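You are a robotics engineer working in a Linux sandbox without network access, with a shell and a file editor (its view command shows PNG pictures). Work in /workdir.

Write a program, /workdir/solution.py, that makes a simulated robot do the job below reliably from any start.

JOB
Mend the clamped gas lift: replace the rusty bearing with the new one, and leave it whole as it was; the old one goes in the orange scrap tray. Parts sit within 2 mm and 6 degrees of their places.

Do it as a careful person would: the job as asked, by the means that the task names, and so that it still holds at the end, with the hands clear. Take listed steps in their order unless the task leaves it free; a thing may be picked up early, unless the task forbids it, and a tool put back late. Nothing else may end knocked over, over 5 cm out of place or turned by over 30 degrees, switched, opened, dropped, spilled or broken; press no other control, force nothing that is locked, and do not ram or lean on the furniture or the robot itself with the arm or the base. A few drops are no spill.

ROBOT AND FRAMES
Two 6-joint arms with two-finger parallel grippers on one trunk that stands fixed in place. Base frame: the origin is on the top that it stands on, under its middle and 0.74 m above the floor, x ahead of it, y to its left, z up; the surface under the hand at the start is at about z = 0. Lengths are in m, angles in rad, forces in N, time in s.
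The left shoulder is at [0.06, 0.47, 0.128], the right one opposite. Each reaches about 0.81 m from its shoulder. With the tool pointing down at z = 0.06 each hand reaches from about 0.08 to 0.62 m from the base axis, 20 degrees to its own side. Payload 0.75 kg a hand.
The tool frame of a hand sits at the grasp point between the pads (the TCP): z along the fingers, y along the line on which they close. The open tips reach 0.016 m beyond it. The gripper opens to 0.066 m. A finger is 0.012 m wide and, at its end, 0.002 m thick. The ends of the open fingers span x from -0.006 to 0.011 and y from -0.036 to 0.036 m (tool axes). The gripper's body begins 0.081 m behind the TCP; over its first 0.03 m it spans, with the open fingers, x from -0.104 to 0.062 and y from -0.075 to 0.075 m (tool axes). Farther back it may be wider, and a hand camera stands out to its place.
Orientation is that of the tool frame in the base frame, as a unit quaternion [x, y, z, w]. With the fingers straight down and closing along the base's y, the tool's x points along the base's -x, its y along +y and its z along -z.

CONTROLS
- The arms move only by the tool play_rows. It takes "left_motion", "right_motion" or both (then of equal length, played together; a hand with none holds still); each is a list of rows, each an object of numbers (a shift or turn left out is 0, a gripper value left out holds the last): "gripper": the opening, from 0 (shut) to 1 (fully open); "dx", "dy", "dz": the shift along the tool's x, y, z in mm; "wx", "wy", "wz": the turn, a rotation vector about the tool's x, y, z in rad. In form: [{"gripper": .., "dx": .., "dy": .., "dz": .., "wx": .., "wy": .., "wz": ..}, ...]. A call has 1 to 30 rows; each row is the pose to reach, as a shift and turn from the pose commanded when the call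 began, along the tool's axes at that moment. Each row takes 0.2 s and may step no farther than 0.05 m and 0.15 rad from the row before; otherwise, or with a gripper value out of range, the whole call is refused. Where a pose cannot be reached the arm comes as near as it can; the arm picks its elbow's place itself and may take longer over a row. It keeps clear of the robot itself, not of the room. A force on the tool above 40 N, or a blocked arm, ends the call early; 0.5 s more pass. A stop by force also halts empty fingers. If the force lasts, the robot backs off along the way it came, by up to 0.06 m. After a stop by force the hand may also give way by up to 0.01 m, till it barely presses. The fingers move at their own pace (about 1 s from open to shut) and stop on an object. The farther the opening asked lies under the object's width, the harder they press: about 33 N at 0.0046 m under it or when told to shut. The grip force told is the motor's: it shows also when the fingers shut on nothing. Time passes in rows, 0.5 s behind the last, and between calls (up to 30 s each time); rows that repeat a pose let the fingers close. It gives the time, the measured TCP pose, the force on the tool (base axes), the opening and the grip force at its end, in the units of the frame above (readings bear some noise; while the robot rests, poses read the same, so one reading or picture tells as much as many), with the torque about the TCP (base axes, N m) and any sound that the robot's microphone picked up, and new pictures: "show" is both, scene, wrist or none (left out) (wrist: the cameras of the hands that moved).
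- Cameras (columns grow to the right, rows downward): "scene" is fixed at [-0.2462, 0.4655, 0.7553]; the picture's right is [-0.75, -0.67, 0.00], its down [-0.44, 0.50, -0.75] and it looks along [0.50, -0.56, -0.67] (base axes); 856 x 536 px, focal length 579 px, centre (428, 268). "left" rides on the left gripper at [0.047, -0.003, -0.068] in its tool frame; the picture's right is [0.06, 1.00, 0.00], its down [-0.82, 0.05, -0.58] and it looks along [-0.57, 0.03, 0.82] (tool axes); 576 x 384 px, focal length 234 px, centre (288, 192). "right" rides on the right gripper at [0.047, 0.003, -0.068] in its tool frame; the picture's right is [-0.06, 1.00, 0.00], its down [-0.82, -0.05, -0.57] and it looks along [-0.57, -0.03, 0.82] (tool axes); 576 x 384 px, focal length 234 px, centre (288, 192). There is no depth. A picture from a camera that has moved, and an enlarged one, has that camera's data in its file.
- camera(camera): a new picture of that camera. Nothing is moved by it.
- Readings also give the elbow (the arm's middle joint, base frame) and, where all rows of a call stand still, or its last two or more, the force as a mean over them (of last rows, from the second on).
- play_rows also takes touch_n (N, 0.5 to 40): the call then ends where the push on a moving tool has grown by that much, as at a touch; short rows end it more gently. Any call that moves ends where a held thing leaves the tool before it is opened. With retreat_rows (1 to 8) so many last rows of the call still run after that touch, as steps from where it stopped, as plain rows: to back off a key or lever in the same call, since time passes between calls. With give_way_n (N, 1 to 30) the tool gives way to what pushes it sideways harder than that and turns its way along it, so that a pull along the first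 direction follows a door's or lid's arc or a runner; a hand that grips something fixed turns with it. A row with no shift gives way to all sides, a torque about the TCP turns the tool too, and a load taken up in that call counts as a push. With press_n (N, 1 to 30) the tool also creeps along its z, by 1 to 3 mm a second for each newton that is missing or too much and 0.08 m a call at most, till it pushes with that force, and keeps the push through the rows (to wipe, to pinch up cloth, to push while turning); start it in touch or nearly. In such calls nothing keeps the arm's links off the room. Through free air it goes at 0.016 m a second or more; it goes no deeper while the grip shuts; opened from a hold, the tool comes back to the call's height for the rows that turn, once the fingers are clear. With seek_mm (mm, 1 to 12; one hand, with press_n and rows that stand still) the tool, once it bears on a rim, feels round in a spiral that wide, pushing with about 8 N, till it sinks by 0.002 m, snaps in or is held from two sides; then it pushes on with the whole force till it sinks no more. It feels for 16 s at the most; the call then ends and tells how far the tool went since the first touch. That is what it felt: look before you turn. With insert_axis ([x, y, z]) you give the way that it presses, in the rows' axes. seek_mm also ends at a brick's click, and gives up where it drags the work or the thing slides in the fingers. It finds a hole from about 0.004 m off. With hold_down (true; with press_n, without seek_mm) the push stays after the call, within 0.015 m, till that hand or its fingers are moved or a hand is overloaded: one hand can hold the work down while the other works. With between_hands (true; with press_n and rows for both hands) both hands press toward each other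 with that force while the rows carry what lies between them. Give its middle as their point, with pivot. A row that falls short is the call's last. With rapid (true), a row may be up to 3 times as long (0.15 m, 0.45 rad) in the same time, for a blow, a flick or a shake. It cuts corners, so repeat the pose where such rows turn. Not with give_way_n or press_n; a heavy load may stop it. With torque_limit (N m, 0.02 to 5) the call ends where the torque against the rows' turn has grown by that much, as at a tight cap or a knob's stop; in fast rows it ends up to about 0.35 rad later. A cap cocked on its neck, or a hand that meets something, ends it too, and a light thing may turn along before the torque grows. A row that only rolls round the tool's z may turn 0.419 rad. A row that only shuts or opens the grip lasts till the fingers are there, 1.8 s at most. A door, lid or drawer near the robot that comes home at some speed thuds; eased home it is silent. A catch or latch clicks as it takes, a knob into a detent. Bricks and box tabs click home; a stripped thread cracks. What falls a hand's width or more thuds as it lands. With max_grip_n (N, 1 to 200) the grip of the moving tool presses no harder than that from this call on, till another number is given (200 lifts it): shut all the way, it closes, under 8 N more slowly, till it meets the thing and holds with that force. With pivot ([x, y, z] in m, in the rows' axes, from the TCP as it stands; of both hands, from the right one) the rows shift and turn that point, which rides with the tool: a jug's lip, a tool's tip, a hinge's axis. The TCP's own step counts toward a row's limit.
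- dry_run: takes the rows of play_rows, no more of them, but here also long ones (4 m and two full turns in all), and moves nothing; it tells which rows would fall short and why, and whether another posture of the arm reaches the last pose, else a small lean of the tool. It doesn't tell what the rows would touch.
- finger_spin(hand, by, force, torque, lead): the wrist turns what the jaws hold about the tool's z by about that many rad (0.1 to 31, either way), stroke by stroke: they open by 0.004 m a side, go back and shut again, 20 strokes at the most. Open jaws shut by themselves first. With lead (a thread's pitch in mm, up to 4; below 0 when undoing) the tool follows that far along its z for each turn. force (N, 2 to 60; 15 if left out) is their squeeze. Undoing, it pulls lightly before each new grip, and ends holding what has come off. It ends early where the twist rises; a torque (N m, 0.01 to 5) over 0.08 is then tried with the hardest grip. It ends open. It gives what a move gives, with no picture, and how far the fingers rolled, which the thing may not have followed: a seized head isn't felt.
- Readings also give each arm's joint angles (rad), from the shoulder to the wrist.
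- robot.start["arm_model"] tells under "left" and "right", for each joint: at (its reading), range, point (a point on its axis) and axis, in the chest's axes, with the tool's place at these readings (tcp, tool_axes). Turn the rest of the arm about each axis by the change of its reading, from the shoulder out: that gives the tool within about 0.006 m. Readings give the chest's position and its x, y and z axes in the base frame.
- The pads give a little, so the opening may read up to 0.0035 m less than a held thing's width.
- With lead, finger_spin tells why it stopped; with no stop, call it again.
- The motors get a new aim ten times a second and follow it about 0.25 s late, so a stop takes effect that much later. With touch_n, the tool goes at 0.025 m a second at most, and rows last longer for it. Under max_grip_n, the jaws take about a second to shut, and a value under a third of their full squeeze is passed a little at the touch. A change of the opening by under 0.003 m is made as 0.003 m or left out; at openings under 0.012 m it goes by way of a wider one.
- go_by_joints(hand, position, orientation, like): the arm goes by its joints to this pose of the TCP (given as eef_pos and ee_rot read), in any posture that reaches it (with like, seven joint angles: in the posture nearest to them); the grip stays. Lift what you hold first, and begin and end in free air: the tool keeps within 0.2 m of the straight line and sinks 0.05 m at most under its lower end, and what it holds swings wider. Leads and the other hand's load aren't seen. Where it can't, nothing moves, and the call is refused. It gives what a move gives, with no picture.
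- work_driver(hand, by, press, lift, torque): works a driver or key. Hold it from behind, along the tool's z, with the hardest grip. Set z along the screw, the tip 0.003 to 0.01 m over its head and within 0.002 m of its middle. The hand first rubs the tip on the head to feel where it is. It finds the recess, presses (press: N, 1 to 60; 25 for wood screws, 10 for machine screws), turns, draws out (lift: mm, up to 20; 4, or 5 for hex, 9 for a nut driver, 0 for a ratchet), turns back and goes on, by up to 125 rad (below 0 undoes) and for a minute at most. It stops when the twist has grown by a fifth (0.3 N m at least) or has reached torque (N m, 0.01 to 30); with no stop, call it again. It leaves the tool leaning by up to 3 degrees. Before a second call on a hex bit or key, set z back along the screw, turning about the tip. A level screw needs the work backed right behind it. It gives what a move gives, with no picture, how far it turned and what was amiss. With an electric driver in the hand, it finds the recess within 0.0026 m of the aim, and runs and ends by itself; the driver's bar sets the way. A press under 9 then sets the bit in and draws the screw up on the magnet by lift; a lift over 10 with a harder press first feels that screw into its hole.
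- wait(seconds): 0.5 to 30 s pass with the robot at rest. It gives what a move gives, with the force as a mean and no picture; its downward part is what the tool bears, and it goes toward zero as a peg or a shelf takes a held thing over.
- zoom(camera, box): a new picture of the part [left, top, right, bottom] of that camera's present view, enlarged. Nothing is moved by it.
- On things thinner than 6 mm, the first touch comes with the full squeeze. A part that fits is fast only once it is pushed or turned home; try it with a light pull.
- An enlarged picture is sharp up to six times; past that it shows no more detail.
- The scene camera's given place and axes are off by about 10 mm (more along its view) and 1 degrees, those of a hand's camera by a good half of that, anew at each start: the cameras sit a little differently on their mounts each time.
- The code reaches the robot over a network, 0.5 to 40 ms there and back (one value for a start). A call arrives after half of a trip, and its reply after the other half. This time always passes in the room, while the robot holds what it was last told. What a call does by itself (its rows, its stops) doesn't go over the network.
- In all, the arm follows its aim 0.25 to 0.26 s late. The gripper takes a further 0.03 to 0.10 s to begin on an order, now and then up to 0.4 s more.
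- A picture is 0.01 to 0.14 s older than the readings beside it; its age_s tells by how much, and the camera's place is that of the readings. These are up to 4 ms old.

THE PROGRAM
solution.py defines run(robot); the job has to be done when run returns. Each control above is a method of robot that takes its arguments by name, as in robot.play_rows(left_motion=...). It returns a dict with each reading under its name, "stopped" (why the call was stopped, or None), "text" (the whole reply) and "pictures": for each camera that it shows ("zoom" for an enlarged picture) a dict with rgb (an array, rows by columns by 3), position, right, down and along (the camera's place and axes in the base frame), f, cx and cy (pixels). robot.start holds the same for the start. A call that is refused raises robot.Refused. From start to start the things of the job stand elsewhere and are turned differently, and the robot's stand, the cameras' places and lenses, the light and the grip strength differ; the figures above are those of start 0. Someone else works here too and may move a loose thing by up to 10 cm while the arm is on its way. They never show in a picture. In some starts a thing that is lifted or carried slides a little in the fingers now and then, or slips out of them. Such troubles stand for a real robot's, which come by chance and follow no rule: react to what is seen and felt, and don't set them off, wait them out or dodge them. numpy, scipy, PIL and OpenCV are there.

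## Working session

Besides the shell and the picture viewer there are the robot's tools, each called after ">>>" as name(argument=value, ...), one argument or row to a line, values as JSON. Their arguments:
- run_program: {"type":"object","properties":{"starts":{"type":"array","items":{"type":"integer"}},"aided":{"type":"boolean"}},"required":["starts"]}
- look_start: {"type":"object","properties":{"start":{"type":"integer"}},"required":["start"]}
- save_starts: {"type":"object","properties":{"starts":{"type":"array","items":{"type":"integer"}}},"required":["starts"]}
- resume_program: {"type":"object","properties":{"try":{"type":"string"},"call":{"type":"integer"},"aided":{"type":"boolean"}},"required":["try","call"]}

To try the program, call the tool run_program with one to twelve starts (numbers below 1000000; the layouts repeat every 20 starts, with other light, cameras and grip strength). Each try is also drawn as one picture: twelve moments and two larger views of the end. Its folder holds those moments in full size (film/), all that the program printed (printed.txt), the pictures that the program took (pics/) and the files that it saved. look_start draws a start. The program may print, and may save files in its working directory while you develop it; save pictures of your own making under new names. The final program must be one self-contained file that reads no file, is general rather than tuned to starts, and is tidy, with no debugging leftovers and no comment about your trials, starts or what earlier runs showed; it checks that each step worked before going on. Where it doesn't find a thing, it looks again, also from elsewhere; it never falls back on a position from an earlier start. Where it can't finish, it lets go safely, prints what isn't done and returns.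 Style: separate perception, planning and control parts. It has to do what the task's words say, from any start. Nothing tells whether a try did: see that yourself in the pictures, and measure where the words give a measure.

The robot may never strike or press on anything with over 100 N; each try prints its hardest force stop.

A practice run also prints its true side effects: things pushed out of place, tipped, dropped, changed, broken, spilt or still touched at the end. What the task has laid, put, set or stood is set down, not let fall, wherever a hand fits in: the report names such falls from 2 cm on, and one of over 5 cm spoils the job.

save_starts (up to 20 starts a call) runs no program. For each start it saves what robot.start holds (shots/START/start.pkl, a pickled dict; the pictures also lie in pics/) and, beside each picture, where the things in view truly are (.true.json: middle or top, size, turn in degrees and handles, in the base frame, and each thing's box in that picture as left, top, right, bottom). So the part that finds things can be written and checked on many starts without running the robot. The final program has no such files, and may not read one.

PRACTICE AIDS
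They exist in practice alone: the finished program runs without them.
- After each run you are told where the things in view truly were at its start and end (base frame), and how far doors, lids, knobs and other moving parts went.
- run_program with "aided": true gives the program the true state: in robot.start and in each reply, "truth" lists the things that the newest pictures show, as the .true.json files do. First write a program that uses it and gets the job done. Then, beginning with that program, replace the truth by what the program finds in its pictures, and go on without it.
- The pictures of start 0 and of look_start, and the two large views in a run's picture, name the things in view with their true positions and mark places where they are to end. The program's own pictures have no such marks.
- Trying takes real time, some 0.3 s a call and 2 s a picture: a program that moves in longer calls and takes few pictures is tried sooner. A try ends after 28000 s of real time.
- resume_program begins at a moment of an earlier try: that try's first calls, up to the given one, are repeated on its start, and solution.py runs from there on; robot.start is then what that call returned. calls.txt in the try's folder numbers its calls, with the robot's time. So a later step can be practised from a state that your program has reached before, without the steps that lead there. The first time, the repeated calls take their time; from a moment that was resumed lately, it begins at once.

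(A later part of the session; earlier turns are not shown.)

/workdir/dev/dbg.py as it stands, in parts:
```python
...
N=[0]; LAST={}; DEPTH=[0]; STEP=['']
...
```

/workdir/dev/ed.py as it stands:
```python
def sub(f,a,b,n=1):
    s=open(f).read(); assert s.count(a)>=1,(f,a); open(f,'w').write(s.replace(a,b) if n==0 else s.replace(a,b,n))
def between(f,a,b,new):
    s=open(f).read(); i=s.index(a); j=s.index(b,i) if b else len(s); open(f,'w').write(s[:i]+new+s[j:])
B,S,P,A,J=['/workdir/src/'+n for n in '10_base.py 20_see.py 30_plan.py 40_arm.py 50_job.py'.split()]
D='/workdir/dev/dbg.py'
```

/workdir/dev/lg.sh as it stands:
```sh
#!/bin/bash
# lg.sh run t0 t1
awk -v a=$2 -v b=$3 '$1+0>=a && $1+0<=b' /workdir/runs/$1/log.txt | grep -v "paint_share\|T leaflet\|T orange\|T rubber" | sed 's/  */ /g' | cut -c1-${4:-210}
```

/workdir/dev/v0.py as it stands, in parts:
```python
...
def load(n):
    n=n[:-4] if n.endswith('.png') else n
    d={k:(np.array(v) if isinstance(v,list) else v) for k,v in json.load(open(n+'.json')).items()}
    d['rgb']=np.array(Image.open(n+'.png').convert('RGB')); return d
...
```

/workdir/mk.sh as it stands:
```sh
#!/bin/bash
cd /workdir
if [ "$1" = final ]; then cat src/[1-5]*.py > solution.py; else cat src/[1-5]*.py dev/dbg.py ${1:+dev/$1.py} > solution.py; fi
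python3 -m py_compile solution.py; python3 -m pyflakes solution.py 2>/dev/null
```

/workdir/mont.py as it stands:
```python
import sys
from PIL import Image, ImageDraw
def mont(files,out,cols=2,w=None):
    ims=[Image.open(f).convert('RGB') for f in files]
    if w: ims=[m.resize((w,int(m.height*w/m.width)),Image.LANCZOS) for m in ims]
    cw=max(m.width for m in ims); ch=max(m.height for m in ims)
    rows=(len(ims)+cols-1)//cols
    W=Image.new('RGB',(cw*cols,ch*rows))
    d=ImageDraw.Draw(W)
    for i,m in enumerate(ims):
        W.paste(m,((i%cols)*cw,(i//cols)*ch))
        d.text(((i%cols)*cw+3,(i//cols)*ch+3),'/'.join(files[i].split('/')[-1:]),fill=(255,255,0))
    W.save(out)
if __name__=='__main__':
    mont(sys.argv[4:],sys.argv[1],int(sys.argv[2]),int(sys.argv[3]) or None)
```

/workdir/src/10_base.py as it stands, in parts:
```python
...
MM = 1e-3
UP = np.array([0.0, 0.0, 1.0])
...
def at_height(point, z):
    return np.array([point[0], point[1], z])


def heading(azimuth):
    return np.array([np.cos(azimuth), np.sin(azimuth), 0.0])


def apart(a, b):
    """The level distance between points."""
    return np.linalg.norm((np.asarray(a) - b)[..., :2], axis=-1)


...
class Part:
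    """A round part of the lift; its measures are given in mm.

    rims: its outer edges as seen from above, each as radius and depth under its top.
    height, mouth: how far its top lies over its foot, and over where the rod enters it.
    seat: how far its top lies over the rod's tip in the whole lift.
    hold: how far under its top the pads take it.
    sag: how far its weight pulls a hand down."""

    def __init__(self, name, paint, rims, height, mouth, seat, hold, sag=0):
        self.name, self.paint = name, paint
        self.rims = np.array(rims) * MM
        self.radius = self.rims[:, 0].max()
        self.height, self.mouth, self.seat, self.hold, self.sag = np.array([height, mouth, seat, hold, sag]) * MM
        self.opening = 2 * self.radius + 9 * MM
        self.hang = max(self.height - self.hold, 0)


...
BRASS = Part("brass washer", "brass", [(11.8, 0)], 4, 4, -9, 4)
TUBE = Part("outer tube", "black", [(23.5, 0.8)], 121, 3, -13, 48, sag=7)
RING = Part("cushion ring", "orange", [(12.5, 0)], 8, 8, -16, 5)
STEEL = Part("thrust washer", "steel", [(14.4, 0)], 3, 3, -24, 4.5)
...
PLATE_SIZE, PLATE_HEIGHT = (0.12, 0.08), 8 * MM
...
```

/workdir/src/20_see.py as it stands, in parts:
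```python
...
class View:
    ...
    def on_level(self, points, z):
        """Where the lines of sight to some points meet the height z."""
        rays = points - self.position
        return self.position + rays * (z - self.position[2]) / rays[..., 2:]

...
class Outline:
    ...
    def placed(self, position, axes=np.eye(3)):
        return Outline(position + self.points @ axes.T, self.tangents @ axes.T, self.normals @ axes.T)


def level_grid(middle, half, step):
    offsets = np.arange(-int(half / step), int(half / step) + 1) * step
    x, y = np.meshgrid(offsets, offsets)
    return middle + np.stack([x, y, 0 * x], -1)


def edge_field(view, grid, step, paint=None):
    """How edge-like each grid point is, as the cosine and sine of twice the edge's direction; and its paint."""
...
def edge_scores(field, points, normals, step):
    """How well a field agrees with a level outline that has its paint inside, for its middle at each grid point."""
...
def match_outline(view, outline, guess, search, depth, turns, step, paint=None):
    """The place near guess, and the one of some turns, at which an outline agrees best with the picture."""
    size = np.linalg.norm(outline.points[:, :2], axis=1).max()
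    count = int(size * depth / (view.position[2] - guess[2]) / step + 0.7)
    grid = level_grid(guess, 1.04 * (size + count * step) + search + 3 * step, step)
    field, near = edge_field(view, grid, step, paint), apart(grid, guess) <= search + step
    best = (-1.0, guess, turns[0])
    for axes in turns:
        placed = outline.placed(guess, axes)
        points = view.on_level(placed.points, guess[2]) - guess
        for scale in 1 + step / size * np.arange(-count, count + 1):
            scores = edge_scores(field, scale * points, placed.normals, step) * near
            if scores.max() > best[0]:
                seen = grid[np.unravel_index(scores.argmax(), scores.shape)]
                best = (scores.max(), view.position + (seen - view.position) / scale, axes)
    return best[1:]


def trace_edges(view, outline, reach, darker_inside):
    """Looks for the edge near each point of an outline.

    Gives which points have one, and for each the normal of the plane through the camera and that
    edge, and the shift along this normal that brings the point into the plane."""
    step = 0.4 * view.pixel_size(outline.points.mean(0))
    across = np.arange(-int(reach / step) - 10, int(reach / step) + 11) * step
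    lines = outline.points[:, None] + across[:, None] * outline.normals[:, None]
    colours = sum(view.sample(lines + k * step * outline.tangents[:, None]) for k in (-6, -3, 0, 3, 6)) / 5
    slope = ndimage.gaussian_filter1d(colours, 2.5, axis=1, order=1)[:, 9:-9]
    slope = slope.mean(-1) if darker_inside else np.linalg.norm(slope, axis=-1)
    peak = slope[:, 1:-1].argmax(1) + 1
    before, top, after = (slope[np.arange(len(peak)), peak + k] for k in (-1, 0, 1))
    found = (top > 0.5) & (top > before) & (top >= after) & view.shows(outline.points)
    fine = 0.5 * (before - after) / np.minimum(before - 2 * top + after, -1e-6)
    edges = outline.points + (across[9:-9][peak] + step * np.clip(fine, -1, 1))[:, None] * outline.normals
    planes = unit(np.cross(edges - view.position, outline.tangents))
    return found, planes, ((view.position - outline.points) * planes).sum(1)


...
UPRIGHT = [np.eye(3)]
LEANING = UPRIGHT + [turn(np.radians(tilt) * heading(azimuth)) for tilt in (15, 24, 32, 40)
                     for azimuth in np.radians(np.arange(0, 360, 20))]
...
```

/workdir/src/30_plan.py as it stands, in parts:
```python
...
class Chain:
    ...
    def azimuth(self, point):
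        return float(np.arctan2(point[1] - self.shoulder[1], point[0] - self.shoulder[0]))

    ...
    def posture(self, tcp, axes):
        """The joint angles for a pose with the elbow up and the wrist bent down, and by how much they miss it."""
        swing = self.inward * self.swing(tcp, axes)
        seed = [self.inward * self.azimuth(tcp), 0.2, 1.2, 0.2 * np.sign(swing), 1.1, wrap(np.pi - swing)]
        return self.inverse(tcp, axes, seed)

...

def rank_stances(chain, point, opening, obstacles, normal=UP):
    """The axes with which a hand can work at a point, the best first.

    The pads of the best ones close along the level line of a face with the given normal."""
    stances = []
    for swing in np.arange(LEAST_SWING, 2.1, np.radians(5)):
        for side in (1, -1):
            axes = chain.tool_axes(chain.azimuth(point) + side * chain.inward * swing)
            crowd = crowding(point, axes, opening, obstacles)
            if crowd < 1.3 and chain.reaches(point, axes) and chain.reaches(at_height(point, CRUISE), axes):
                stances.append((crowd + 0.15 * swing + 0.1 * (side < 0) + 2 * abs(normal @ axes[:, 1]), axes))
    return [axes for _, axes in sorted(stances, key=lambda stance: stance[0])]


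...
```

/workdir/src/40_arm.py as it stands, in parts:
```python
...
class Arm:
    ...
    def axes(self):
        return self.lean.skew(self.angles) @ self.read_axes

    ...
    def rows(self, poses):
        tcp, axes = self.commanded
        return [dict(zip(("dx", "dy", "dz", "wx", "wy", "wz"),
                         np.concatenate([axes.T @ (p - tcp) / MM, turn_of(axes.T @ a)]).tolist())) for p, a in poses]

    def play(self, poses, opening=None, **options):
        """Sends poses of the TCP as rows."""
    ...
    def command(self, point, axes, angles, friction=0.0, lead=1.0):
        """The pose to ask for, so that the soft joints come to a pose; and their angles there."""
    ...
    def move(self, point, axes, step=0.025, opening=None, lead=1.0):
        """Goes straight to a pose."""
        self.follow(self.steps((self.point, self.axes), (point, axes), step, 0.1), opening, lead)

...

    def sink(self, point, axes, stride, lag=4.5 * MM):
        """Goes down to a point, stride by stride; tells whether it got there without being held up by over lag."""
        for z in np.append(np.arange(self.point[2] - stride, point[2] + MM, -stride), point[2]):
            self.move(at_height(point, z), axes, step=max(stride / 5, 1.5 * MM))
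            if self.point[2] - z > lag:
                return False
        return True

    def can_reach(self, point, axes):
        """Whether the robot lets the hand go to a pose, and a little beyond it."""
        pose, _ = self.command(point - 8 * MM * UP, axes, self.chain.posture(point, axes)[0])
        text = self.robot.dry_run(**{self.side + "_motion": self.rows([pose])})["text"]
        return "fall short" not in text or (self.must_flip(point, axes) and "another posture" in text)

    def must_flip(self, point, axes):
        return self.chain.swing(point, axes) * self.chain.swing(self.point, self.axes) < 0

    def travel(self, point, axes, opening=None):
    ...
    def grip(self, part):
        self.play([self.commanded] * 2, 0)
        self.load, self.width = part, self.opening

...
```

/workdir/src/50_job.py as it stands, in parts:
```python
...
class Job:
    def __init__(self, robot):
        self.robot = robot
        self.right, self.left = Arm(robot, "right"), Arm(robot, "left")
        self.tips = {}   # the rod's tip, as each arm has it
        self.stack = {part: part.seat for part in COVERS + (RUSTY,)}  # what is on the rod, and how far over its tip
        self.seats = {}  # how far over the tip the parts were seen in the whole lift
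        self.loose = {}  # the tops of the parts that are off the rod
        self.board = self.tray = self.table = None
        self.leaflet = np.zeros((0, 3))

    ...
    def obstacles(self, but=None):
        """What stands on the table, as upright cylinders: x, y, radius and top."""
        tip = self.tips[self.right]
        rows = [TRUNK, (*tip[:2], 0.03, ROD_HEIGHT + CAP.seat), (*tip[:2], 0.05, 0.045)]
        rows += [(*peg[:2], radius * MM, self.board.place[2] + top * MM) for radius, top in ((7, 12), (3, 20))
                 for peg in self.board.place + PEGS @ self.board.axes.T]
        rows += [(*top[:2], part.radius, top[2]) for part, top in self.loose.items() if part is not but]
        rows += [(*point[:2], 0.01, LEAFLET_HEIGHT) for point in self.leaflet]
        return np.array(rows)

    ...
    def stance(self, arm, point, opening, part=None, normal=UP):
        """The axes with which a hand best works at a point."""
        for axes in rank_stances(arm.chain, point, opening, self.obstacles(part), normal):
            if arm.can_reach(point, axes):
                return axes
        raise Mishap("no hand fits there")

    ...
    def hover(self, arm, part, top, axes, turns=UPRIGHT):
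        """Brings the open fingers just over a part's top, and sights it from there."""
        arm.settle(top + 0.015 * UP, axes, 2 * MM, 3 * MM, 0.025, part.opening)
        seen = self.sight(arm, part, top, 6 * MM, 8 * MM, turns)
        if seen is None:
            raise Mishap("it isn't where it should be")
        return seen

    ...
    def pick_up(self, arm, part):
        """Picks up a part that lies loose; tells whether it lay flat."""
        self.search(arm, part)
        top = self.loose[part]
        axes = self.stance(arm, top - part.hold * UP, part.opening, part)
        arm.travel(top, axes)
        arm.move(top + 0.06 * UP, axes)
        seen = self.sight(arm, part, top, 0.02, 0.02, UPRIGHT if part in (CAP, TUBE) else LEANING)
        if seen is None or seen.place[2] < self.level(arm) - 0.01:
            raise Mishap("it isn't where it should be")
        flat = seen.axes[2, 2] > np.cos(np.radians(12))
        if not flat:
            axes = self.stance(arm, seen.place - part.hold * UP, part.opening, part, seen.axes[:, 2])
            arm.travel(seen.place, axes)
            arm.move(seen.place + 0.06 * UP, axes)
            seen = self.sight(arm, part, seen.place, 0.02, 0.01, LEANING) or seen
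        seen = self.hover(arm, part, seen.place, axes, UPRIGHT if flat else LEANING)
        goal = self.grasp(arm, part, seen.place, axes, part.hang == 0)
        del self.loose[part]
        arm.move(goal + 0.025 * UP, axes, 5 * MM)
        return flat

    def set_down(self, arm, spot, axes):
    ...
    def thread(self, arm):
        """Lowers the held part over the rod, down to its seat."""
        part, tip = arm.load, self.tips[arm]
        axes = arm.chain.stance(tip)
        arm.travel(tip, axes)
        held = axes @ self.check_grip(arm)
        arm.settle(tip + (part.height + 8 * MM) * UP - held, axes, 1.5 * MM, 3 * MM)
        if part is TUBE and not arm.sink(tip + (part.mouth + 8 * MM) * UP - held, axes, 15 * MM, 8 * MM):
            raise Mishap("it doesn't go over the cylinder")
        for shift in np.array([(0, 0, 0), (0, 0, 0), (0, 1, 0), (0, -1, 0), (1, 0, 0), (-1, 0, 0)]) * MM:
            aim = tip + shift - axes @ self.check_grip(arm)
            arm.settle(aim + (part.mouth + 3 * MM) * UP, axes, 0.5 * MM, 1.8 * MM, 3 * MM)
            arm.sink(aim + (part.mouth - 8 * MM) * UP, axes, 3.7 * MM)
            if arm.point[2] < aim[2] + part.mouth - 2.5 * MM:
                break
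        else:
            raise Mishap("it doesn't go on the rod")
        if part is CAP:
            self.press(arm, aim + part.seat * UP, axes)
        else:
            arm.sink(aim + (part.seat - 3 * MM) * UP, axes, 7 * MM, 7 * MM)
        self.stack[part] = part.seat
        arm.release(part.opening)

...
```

```bash
cd /workdir; dev/lg.sh 020_start0 699 860 250 | grep -v "T [tnc]\|seated\|FETCH\|PICK_UP\|SEARCH\|spot_part\|stance\|hover ->\|grasp ->\|pic "; python3 mont.py m.png 5 380 $(ls runs/020_start0/*thread*.png | tail -15) 
```

```text
 699.6 #474 T outer tube [0.25, 0.051, 0.153] tilt 0
 699.6 #474 settle 8 [[-0.2 1.9 -7.9] [-0.0 1.3 -3.0] [0.2 1.5 -2.0] [0.4 1.4 -1.3] [0.3 1.1 -0.7] [-0.0 0.9 -1.9] [0.5 0.5 -1.7] [-0.4 -0.3 -2.5] [-0.6 -0.4 -2.1]] bias [-1.3 2.2 -6.7]
 701.2 #475 T outer tube [0.25, 0.051, 0.151] tilt 0
 702.9 #476 T outer tube [0.25, 0.051, 0.147] tilt 0
 704.5 #477 T outer tube [0.25, 0.051, 0.146] tilt 0
 706.2 #478 sink False [[-0.6 -0.3 -1.4] [-0.7 -0.7 -0.6] [-0.7 -0.5 -3.8] [-0.8 -0.6 -5.9]] off [0.8 0.6 5.9] at [254.9 40.6 152.3] F [-3.0, -7.8, -0.5]
 706.2 #479 find_round [254.9 40.6 200.3] 0.005 0.005 -> <[255.2 40.7 200.2] tilt 0.0 sh 0.85>
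 706.2 #479 check_grip right -> [ 24.6 0.3 -40.8]
 707.7 #480 T outer tube [0.25, 0.05, 0.152] tilt 0
 707.7 #480 settle 1 [[-0.9 -0.5 4.9] [0.1 -0.4 -0.2]] bias [-1.3 2. -6.7]
 709.4 #481 T outer tube [0.249, 0.051, 0.149] tilt 0
 711.1 #482 T outer tube [0.25, 0.051, 0.146] tilt 0
 713.0 #483 sink False [[0.4 -1.0 -1.4] [-0.5 -1.1 -2.3] [-0.6 -1.2 -5.9]] off [0.6 1.2 5.9] at [254.7 40.7 152.3] F [-2.1, -6.5, 2.2]
 713.0 #484 find_round [254.7 40.7 200.3] 0.005 0.005 -> <[254.8 40.9 200.3] tilt 0.0 sh 0.85>
 713.0 #484 check_grip right -> [ 24.6 0.3 -40.8]
 714.6 #485 T outer tube [0.25, 0.051, 0.147] tilt 1
 717.2 #487 T outer tube [0.25, 0.05, 0.149] tilt 1
 718.4 #488 T outer tube [0.25, 0.05, 0.15] tilt 1
 719.6 #489 T outer tube [0.25, 0.051, 0.151] tilt 1
 719.6 #489 settle 5 [[-0.7 0.3 4.8] [-0.8 -0.1 3.8] [0.1 0.3 3.7] [-0.6 0.3 2.1] [-0.3 0.5 0.9] [-0.3 -0.3 0.2]] bias [-2. 2.3 -1.3]
 721.2 #490 T outer tube [0.25, 0.052, 0.15] tilt 1
 723.1 #491 T outer tube [0.25, 0.051, 0.147] tilt 1
 725.1 #492 T outer tube [0.25, 0.051, 0.147] tilt 0
 725.1 #492 sink False [[-0.6 -0.7 -2.4] [-0.4 -0.6 -3.5] [-0.4 -0.5 -6.4]] off [0.4 0.5 6.4] at [254.5 41. 152.7] F [-2.9, -5.7, -2.3]
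 725.1 #493 find_round [254.5 41. 200.7] 0.005 0.005 -> <[254.9 41.1 200.6] tilt 0.0 sh 0.88>
 725.1 #493 check_grip right -> [ 24.6 0.3 -40.9]
 726.6 #494 T outer tube [0.249, 0.05, 0.152] tilt 1
 727.7 #495 T outer tube [0.25, 0.049, 0.151] tilt 1
 728.8 #496 T outer tube [0.25, 0.049, 0.15] tilt 1
 728.8 #496 settle 3 [[-0.6 -1.5 4.4] [0.3 -1.1 -0.4] [-0.7 -0.4 0.4] [-0.0 -0.4 1.1]] bias [-2.1 1.6 -0.8]
 730.4 #497 T outer tube [0.249, 0.05, 0.148] tilt 1
 732.1 #498 T outer tube [0.25, 0.05, 0.145] tilt 1
 734.0 #499 T outer tube [0.25, 0.05, 0.145] tilt 0
 734.0 #499 sink False [[0.3 -0.8 -1.5] [-0.0 -0.8 -2.8] [-0.8 -0.9 -4.6]] off [0.8 0.9 4.6] at [254.9 39.5 150.9] F [0.3, -0.6, -2.7]
 735.9 #500 T outer tube [0.249, 0.05, 0.142] tilt 0
 738.5 #501 T outer tube [0.25, 0.05, 0.134] tilt 0
 740.2 #502 sink True [[0.1 -0.8 -4.4] [0.1 -0.5 -3.0] [0.0 -0.7 -4.5]] off [-0. 0.7 4.5] at [254.1 39.3 139.8] F [-2.5, -2.7, -3.9]
 741.4 #503 T outer tube [0.25, 0.05, 0.133] tilt 1
 742.5 #504 HOVER right outer tube [254.4 40.4 186.1] az89
 745.2 #506 settle 2 [[0.8 0.7 60.6] [-0.2 -1.7 3.6] [1.0 -1.0 -1.5]] bias [-1.8 0.5 0.6]
 745.2 #507 find_round [254.4 40.4 186.1] 0.006 0.008 -> <[254.1 40. 187.1] tilt 0.0 sh 1.00>
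 745.2 #507 MOUNT right brass washer
 747.9 #510 find_round [ 312. -114.4 2.1] 0.005 0.020 -> <[ 311.3 -115.2 4.2] tilt 10.6 sh 1.00>
 752.6 #514 find_round [ 311.3 -115.2 2.1] 0.020 0.020 -> <[ 311.9 -116.2 1.9] tilt 0.7 sh 1.00>
 752.6 #514 HOVER right brass washer [ 311.9 -116.2 1.9] az75
 758.5 #515 settle 1 [[-0.9 -0.9 -46.0] [-0.2 -0.8 -0.7]] bias [-1.9 0.3 0.4]
 758.5 #516 find_round [ 311.9 -116.2 1.9] 0.006 0.008 -> <[ 311.8 -115.9 2. ] tilt 0.0 sh 1.00>
 758.5 #516 GRASP right brass washer [ 311.8 -115.9 2. ] az75 True
 770.1 #523 sink False [[0.1 -0.5 -0.1] [-0.2 0.6 0.8] [-1.3 0.3 1.1] [-1.0 -1.0 -1.1] [-1.4 -0.9 0.3] [-1.0 -1.2 -1.9] [-1.7 -2.0 -6.1]] off [ 1.7 2. 10.1] at [ 313.2 -114.9 -3.9] F [-4.7, -4.0, 4.7]
 776.9 #529 settle 6 [[-1.7 -2.0 2.5] [-0.2 -0.1 1.8] [-0.1 0.5 1.9] [-0.1 0.6 1.7] [-0.2 0.6 1.6] [-0.1 1.0 1.1] [-0.1 0.7 0.6]] bias [-2.2 1.4 3.7]
 779.4 #531 T brass washer [0.311, -0.106, 0.003] tilt 1
 779.4 #531 grip 21.1 33.2 at [ 311.9 -116.3 -2.5]
 781.3 #532 T brass washer [0.312, -0.104, 0.029] tilt 1
 781.3 #532 pick_up -> True
 781.3 #532 THREAD right
 785.1 #533 T brass washer [0.248, 0.053, 0.263] tilt 2
 785.1 #534 find_round [252. 40.6 258. ] 0.005 0.005 -> <[252.2 42.9 258.2] tilt 0.0 sh 0.62>
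 785.1 #534 check_grip right -> [ 4.4 0.2 -2.1]
 786.9 #535 T brass washer [0.249, 0.051, 0.217] tilt 2
 788.0 #536 settle 2 [[2.2 -2.5 -47.1] [1.6 -1.3 -1.5] [0.8 -1.1 -1.7]] bias [-1.4 0.6 2.4]
 788.0 #537 find_round [253.4 38.7 212.7] 0.005 0.005 -> <[253.9 40.9 212.9] tilt 0.0 sh 0.67>
 788.0 #537 check_grip right -> [ 4.5 0.2 -2.2]
 789.8 #538 T brass washer [0.249, 0.052, 0.212] tilt 2
 790.9 #539 T brass washer [0.25, 0.049, 0.212] tilt 2
 792.1 #540 T brass washer [0.251, 0.05, 0.212] tilt 2
 793.2 #541 T brass washer [0.25, 0.049, 0.211] tilt 1
 794.4 #542 T brass washer [0.25, 0.05, 0.211] tilt 2
 794.4 #542 settle 5 [[0.5 -0.4 -6.9] [0.6 -1.8 -1.6] [0.1 0.5 -1.5] [-0.9 -0.4 -0.9] [-0.1 0.7 -0.5] [0.2 -0.3 -0.1]] bias [-1.4 0.1 0.8]
 795.9 #543 T brass washer [0.25, 0.05, 0.206] tilt 1
 797.2 #544 T brass washer [0.25, 0.05, 0.201] tilt 2
 798.4 #545 T brass washer [0.25, 0.05, 0.199] tilt 2
 798.4 #545 sink True [[0.2 0.5 1.0] [0.1 -0.2 2.4] [0.1 0.2 0.6]] off [-0.1 -0.2 -0.6] at [254.1 37.4 190.3] F [1.3, 0.9, -0.8]
 800.3 #546 T outer tube [0.25, 0.051, 0.133] tilt 1
 800.3 #546 T brass washer [0.25, 0.05, 0.196] tilt 1
 800.3 #546 sink True [[-0.2 -0.1 -4.2]] off [0.2 0.1 4.2] at [254.3 37.6 187.1] F [0.8, 2.5, 1.7]
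 802.6 #548 HOVER right brass washer [254.4 40.4 190.1] az89
 804.9 #550 settle 2 [[0.2 3.3 18.5] [-0.2 1.3 -3.9] [-0.4 0.6 1.0]] bias [-1.6 0.7 -1.1]
 804.9 #551 find_round [254.4 40.4 190.1] 0.006 0.008 -> <[254.8 40.1 191.5] tilt 0.0 sh 0.98>
 804.9 #551 MOUNT right retaining cap
 807.1 #554 find_round [290.4 -57.2 9.9] 0.005 0.020 -> <[289.9 -57.6 6.8] tilt 1.6 sh 1.00>
 811.9 #558 find_round [289.9 -57.5 9.9] 0.020 0.020 -> <[290.2 -58.6 9. ] tilt 0.0 sh 1.00>
 811.9 #558 HOVER right retaining cap [290.2 -58.6 9. ] az81
 813.3 #559 settle 1 [[-1.8 -2.3 -46.0] [-0.3 0.5 0.8]] bias [-1.7 0.9 -0.8]
 813.3 #560 find_round [290.2 -58.6 9. ] 0.006 0.008 -> <[290.4 -58.5 10.3] tilt 0.0 sh 1.00>
 813.3 #560 GRASP right retaining cap [290.4 -58.5 10.3] az81 False
 822.3 #567 settle 7 [[-0.6 0.1 -24.3] [-0.1 -1.5 1.0] [-0.6 -2.0 0.7] [0.3 0.6 2.2] [-0.3 -0.1 1.4] [0.2 0.2 1.4] [0.8 0.9 1.6] [-0.2 0.4 0.6]] bias [-1.7 0.2 2.5]
 823.5 #568 T retaining cap [0.288, -0.049, 0.008] tilt 0
 823.5 #568 grip 17.3 33.2 at [290.3 -59.6 -1. ]
 825.6 #569 T retaining cap [0.288, -0.047, 0.035] tilt 0
 825.6 #569 pick_up -> True
 825.6 #569 THREAD right
 829.0 #570 T retaining cap [0.248, 0.051, 0.266] tilt 0
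 829.0 #571 find_round [252.2 39.7 265.7] 0.005 0.005 -> <[252.4 41.2 267.2] tilt 0.0 sh 1.00>
 829.0 #571 check_grip right -> [ 7.7 0. -9.5]
 830.6 #572 T retaining cap [0.248, 0.05, 0.224] tilt 0
 831.8 #573 T retaining cap [0.249, 0.05, 0.224] tilt 0
 831.8 #573 settle 2 [[1.9 -0.8 -44.1] [1.6 -0.3 -1.6] [0.9 -0.4 -1.9]] bias [-0.8 -0. 1.1]
 831.8 #574 find_round [253.5 38.9 223.8] 0.005 0.005 -> <[253.8 40.1 225.2] tilt 0.0 sh 1.00>
 831.8 #574 check_grip right -> [ 7.7 0.1 -9.5]
 833.4 #575 T retaining cap [0.25, 0.05, 0.219] tilt 0
 833.4 #575 settle 1 [[0.6 0.3 -7.2] [0.3 -0.1 -1.5]] bias [-0.7 -0. 0.6]
 834.9 #576 T retaining cap [0.25, 0.049, 0.216] tilt 0
 836.5 #577 T retaining cap [0.25, 0.05, 0.212] tilt 0
 838.0 #578 T retaining cap [0.25, 0.05, 0.208] tilt 0
 839.4 #579 sink True [[0.5 0.2 -0.7] [0.1 0.3 -0.1] [-0.3 0.1 -0.6] [-0.3 -0.3 -1.6]] off [0.3 0.3 1.6] at [254.7 38.8 196.6] F [0.0, 0.6, 0.1]
 839.4 #579 PRESS right [254.3 38.5 195. ] az89
 842.1 #580 !! play_rows {'heard': 'snap'}
 842.1 #580 T retaining cap [0.25, 0.05, 0.207] tilt 0
 846.4 #583 HOVER right retaining cap [254.4 40.4 207.1] az89
 847.7 #584 settle 1 [[0.5 2.7 26.9] [-0.2 0.0 -1.2]] bias [-0.8 -0. 0.2]
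 847.7 #585 find_round [254.4 40.4 207.1] 0.006 0.008 -> <[254.3 40.4 206.9] tilt 0.0 sh 1.00>
 853.6 #586 PRINT END cpu 74
```

View /workdir/m.png

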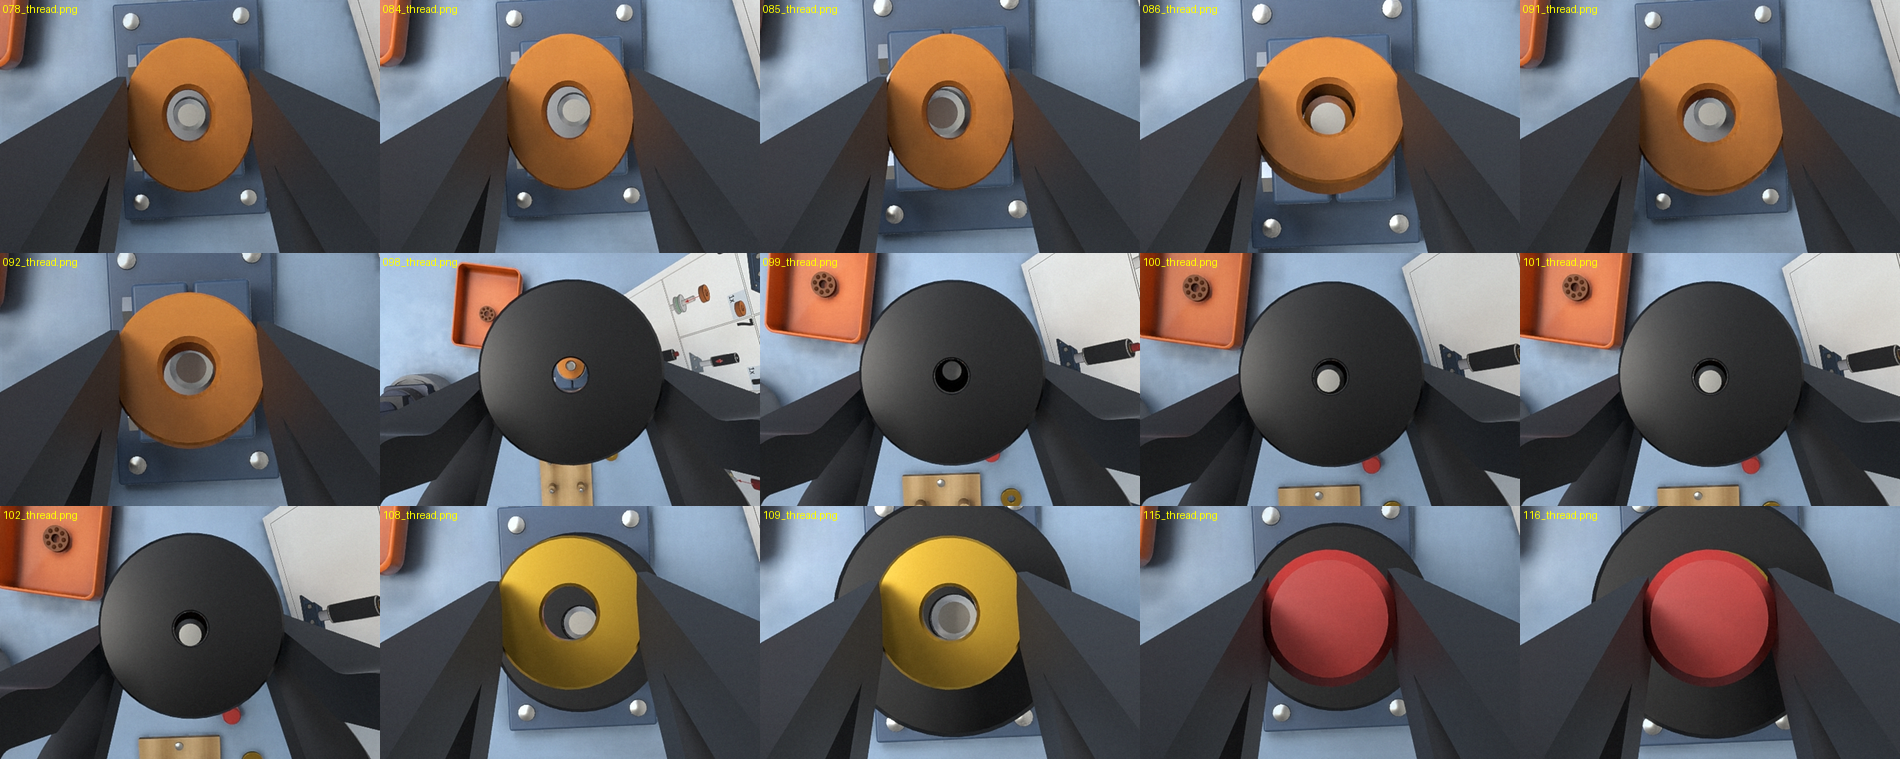

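```bash
cd /workdir/dev; cat > p2.py <<'E'
from ed import *
sub(B,'''    sag: how far its weight pulls a hand down."""

    def __init__(self, name, paint, rims, height, mouth, seat, hold, sag=0):
        self.name, self.paint = name, paint
''','''    sag: how far its weight pulls a hand down.
    squeeze: the hardest grip that it takes, in N."""

    def __init__(self, name, paint, rims, height, mouth, seat, hold, sag=0, squeeze=200):
        self.name, self.paint, self.squeeze = name, paint, squeeze
''')
sub(B,'48, sag=7)','48, sag=3)')
sub(B,'8, 8, -16, 5)','8, 8, -16, 5, squeeze=5)')
sub(A,'''        self.play([self.commanded] * 2, 0)
''','''        self.play([self.commanded] * 4, 0, max_grip_n=part.squeeze)
''')
between(A,'    def sink','    def must_flip','''    def sink(self, point, axes, stride, lag=4.5 * MM):
        """Goes down to a point, stride by stride; tells whether it got there without being held up by over lag."""
        for z in np.append(np.arange(self.point[2] - stride, point[2] + MM, -stride), point[2]):
            self.move(at_height(point, z), axes, step=max(stride / 5, 1.5 * MM))
            if self.point[2] - z > lag + (self.load.sag if self.load else 0):
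                return False
            self.bias += 0.4 * np.clip(at_height(point - self.point, 0), -MM, MM)
        return True

    def can_reach(self, point, axes):
        """Whether the robot lets the hand come down to a pose, with some room to spare toward the shoulder."""
        point = point - 0.015 * heading(self.chain.azimuth(point)) - 8 * MM * UP
        poses = [self.command(p, axes, self.chain.posture(p, axes)[0])[0] for p in (point + 0.1 * UP, point)]
        text = self.robot.dry_run(**{self.side + "_motion": self.rows(poses)})["text"]
        return "fall short" not in text or (self.must_flip(point, axes) and "another posture" in text)

''')
sub(J,'(*tip[:2], 0.05, 0.045)]','(*tip[:2], 0.045, 0.045),\n                (*tip[:2], np.hypot(*PLATE_SIZE) / 2, PLATE_HEIGHT)]')
sub(P,'def rank_stances(chain, point, opening, obstacles, normal=UP):','def rank_stances(chain, point, opening, obstacles, shunned, normal=UP):')
sub(P,'''    The pads of the best ones close along the level line of a face with the given normal."""''','''    The best ones are unlike the shunned ones, and close along the level line of a face with the given normal."""''')
sub(P,'''                stances.append((crowd + 0.15 * swing + 0.1 * (side < 0) + 2 * abs(normal @ axes[:, 1]), axes))''','''                tried = sum(axes[:, 1] @ other[:, 1] > np.cos(0.2) for other in shunned)
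                slant = abs(normal @ axes[:, 1])
                stances.append((crowd + 0.15 * swing + 0.1 * (side < 0) + 0.3 * tried + 2 * slant, axes))''')
sub(J,'self.obstacles(part), normal)','self.obstacles(part), self.shunned, normal)')
sub(J,'''        self.board = self.tray''','''        self.shunned = []  # the axes with which a hand has failed to pick up the present part
        self.board = self.tray''')
sub(J,'''        seen = self.hover(arm, part, seen.place, axes, UPRIGHT if flat else LEANING)
''','''        self.shunned.append(axes)
        seen = self.hover(arm, part, seen.place, axes, UPRIGHT if flat else LEANING)
''')
sub(J,'''        arm.move(goal + 0.025 * UP, axes, 5 * MM)
''','''        arm.move(goal + 0.025 * UP, axes, 5 * MM)
        self.shunned.clear()
''')
sub(J,'arm.sink(aim + (part.mouth - 8 * MM) * UP, axes, 3.7 * MM)','arm.sink(aim + (part.mouth - 8 * MM - part.sag) * UP, axes, 3.7 * MM, 5.5 * MM)')
E
python3 p2.py; cd ..; ./mk.sh; grep -n "half = int" src/20_see.py; grep -A12 Traceback runs/020_start9/log.txt | tail -30 | head -5; tail -30 runs/020_start9/log.txt | grep -A1 File | tail -14
```

```text
125:    half = int(1.03 * np.abs(points[:, :2]).max() / step) + 1
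 601.1 #386  Traceback (most recent call last):
  File "solution.py", line 1282, in run
    try: _run(Spy(robot))
         ~~~~^^^^^^^^^^^^
  File "solution.py", line 1198, in run
    try: r=fn(*a,**k)
--
  File "solution.py", line 991, in search
    seen = self.sight(arm, part, guess, 5 * MM, 20 * MM, LEANING)
  File "solution.py", line 959, in sight
    seen = find_round(view, guess, part.rims, part.paint, search, depth, turns)
  File "solution.py", line 1229, in w
    try: r=fn(*a,**k)
--
  File "solution.py", line 321, in find_round
    top, axes = match_outline(view, outline, guess, search, depth, turns, step, paint)
--
  File "solution.py", line 256, in match_outline
    scores = edge_scores(field, scale * points, placed.normals, step) * near
```

```bash
cd /workdir/dev; cat > p3.py <<'E'
from ed import *
between(S,'    size = np.linalg.norm(outline.points[:, :2], axis=1).max()','def trace_edges','''    shapes = [view.on_level(outline.placed(guess, axes).points, guess[2]) - guess for axes in turns]
    size = apart(shapes, np.zeros(3)).max()
    count = int(size * depth / (view.position[2] - guess[2]) / step + 0.7)
    grid = level_grid(guess, 1.04 * (size + count * step) + search + 3 * step, step)
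    field, near = edge_field(view, grid, step, paint), apart(grid, guess) <= search + step
    best = (-1.0, guess, turns[0])
    for axes, points in zip(turns, shapes):
        for scale in 1 + step / size * np.arange(-count, count + 1):
            scores = edge_scores(field, scale * points, outline.normals @ axes.T, step) * near
            if scores.max() > best[0]:
                seen = grid[np.unravel_index(scores.argmax(), scores.shape)]
                best = (scores.max(), view.position + (seen - view.position) / scale, axes)
    return best[1:]


''')
E
python3 p3.py; cd ..; ./mk.sh
```

```text
(no output)
```

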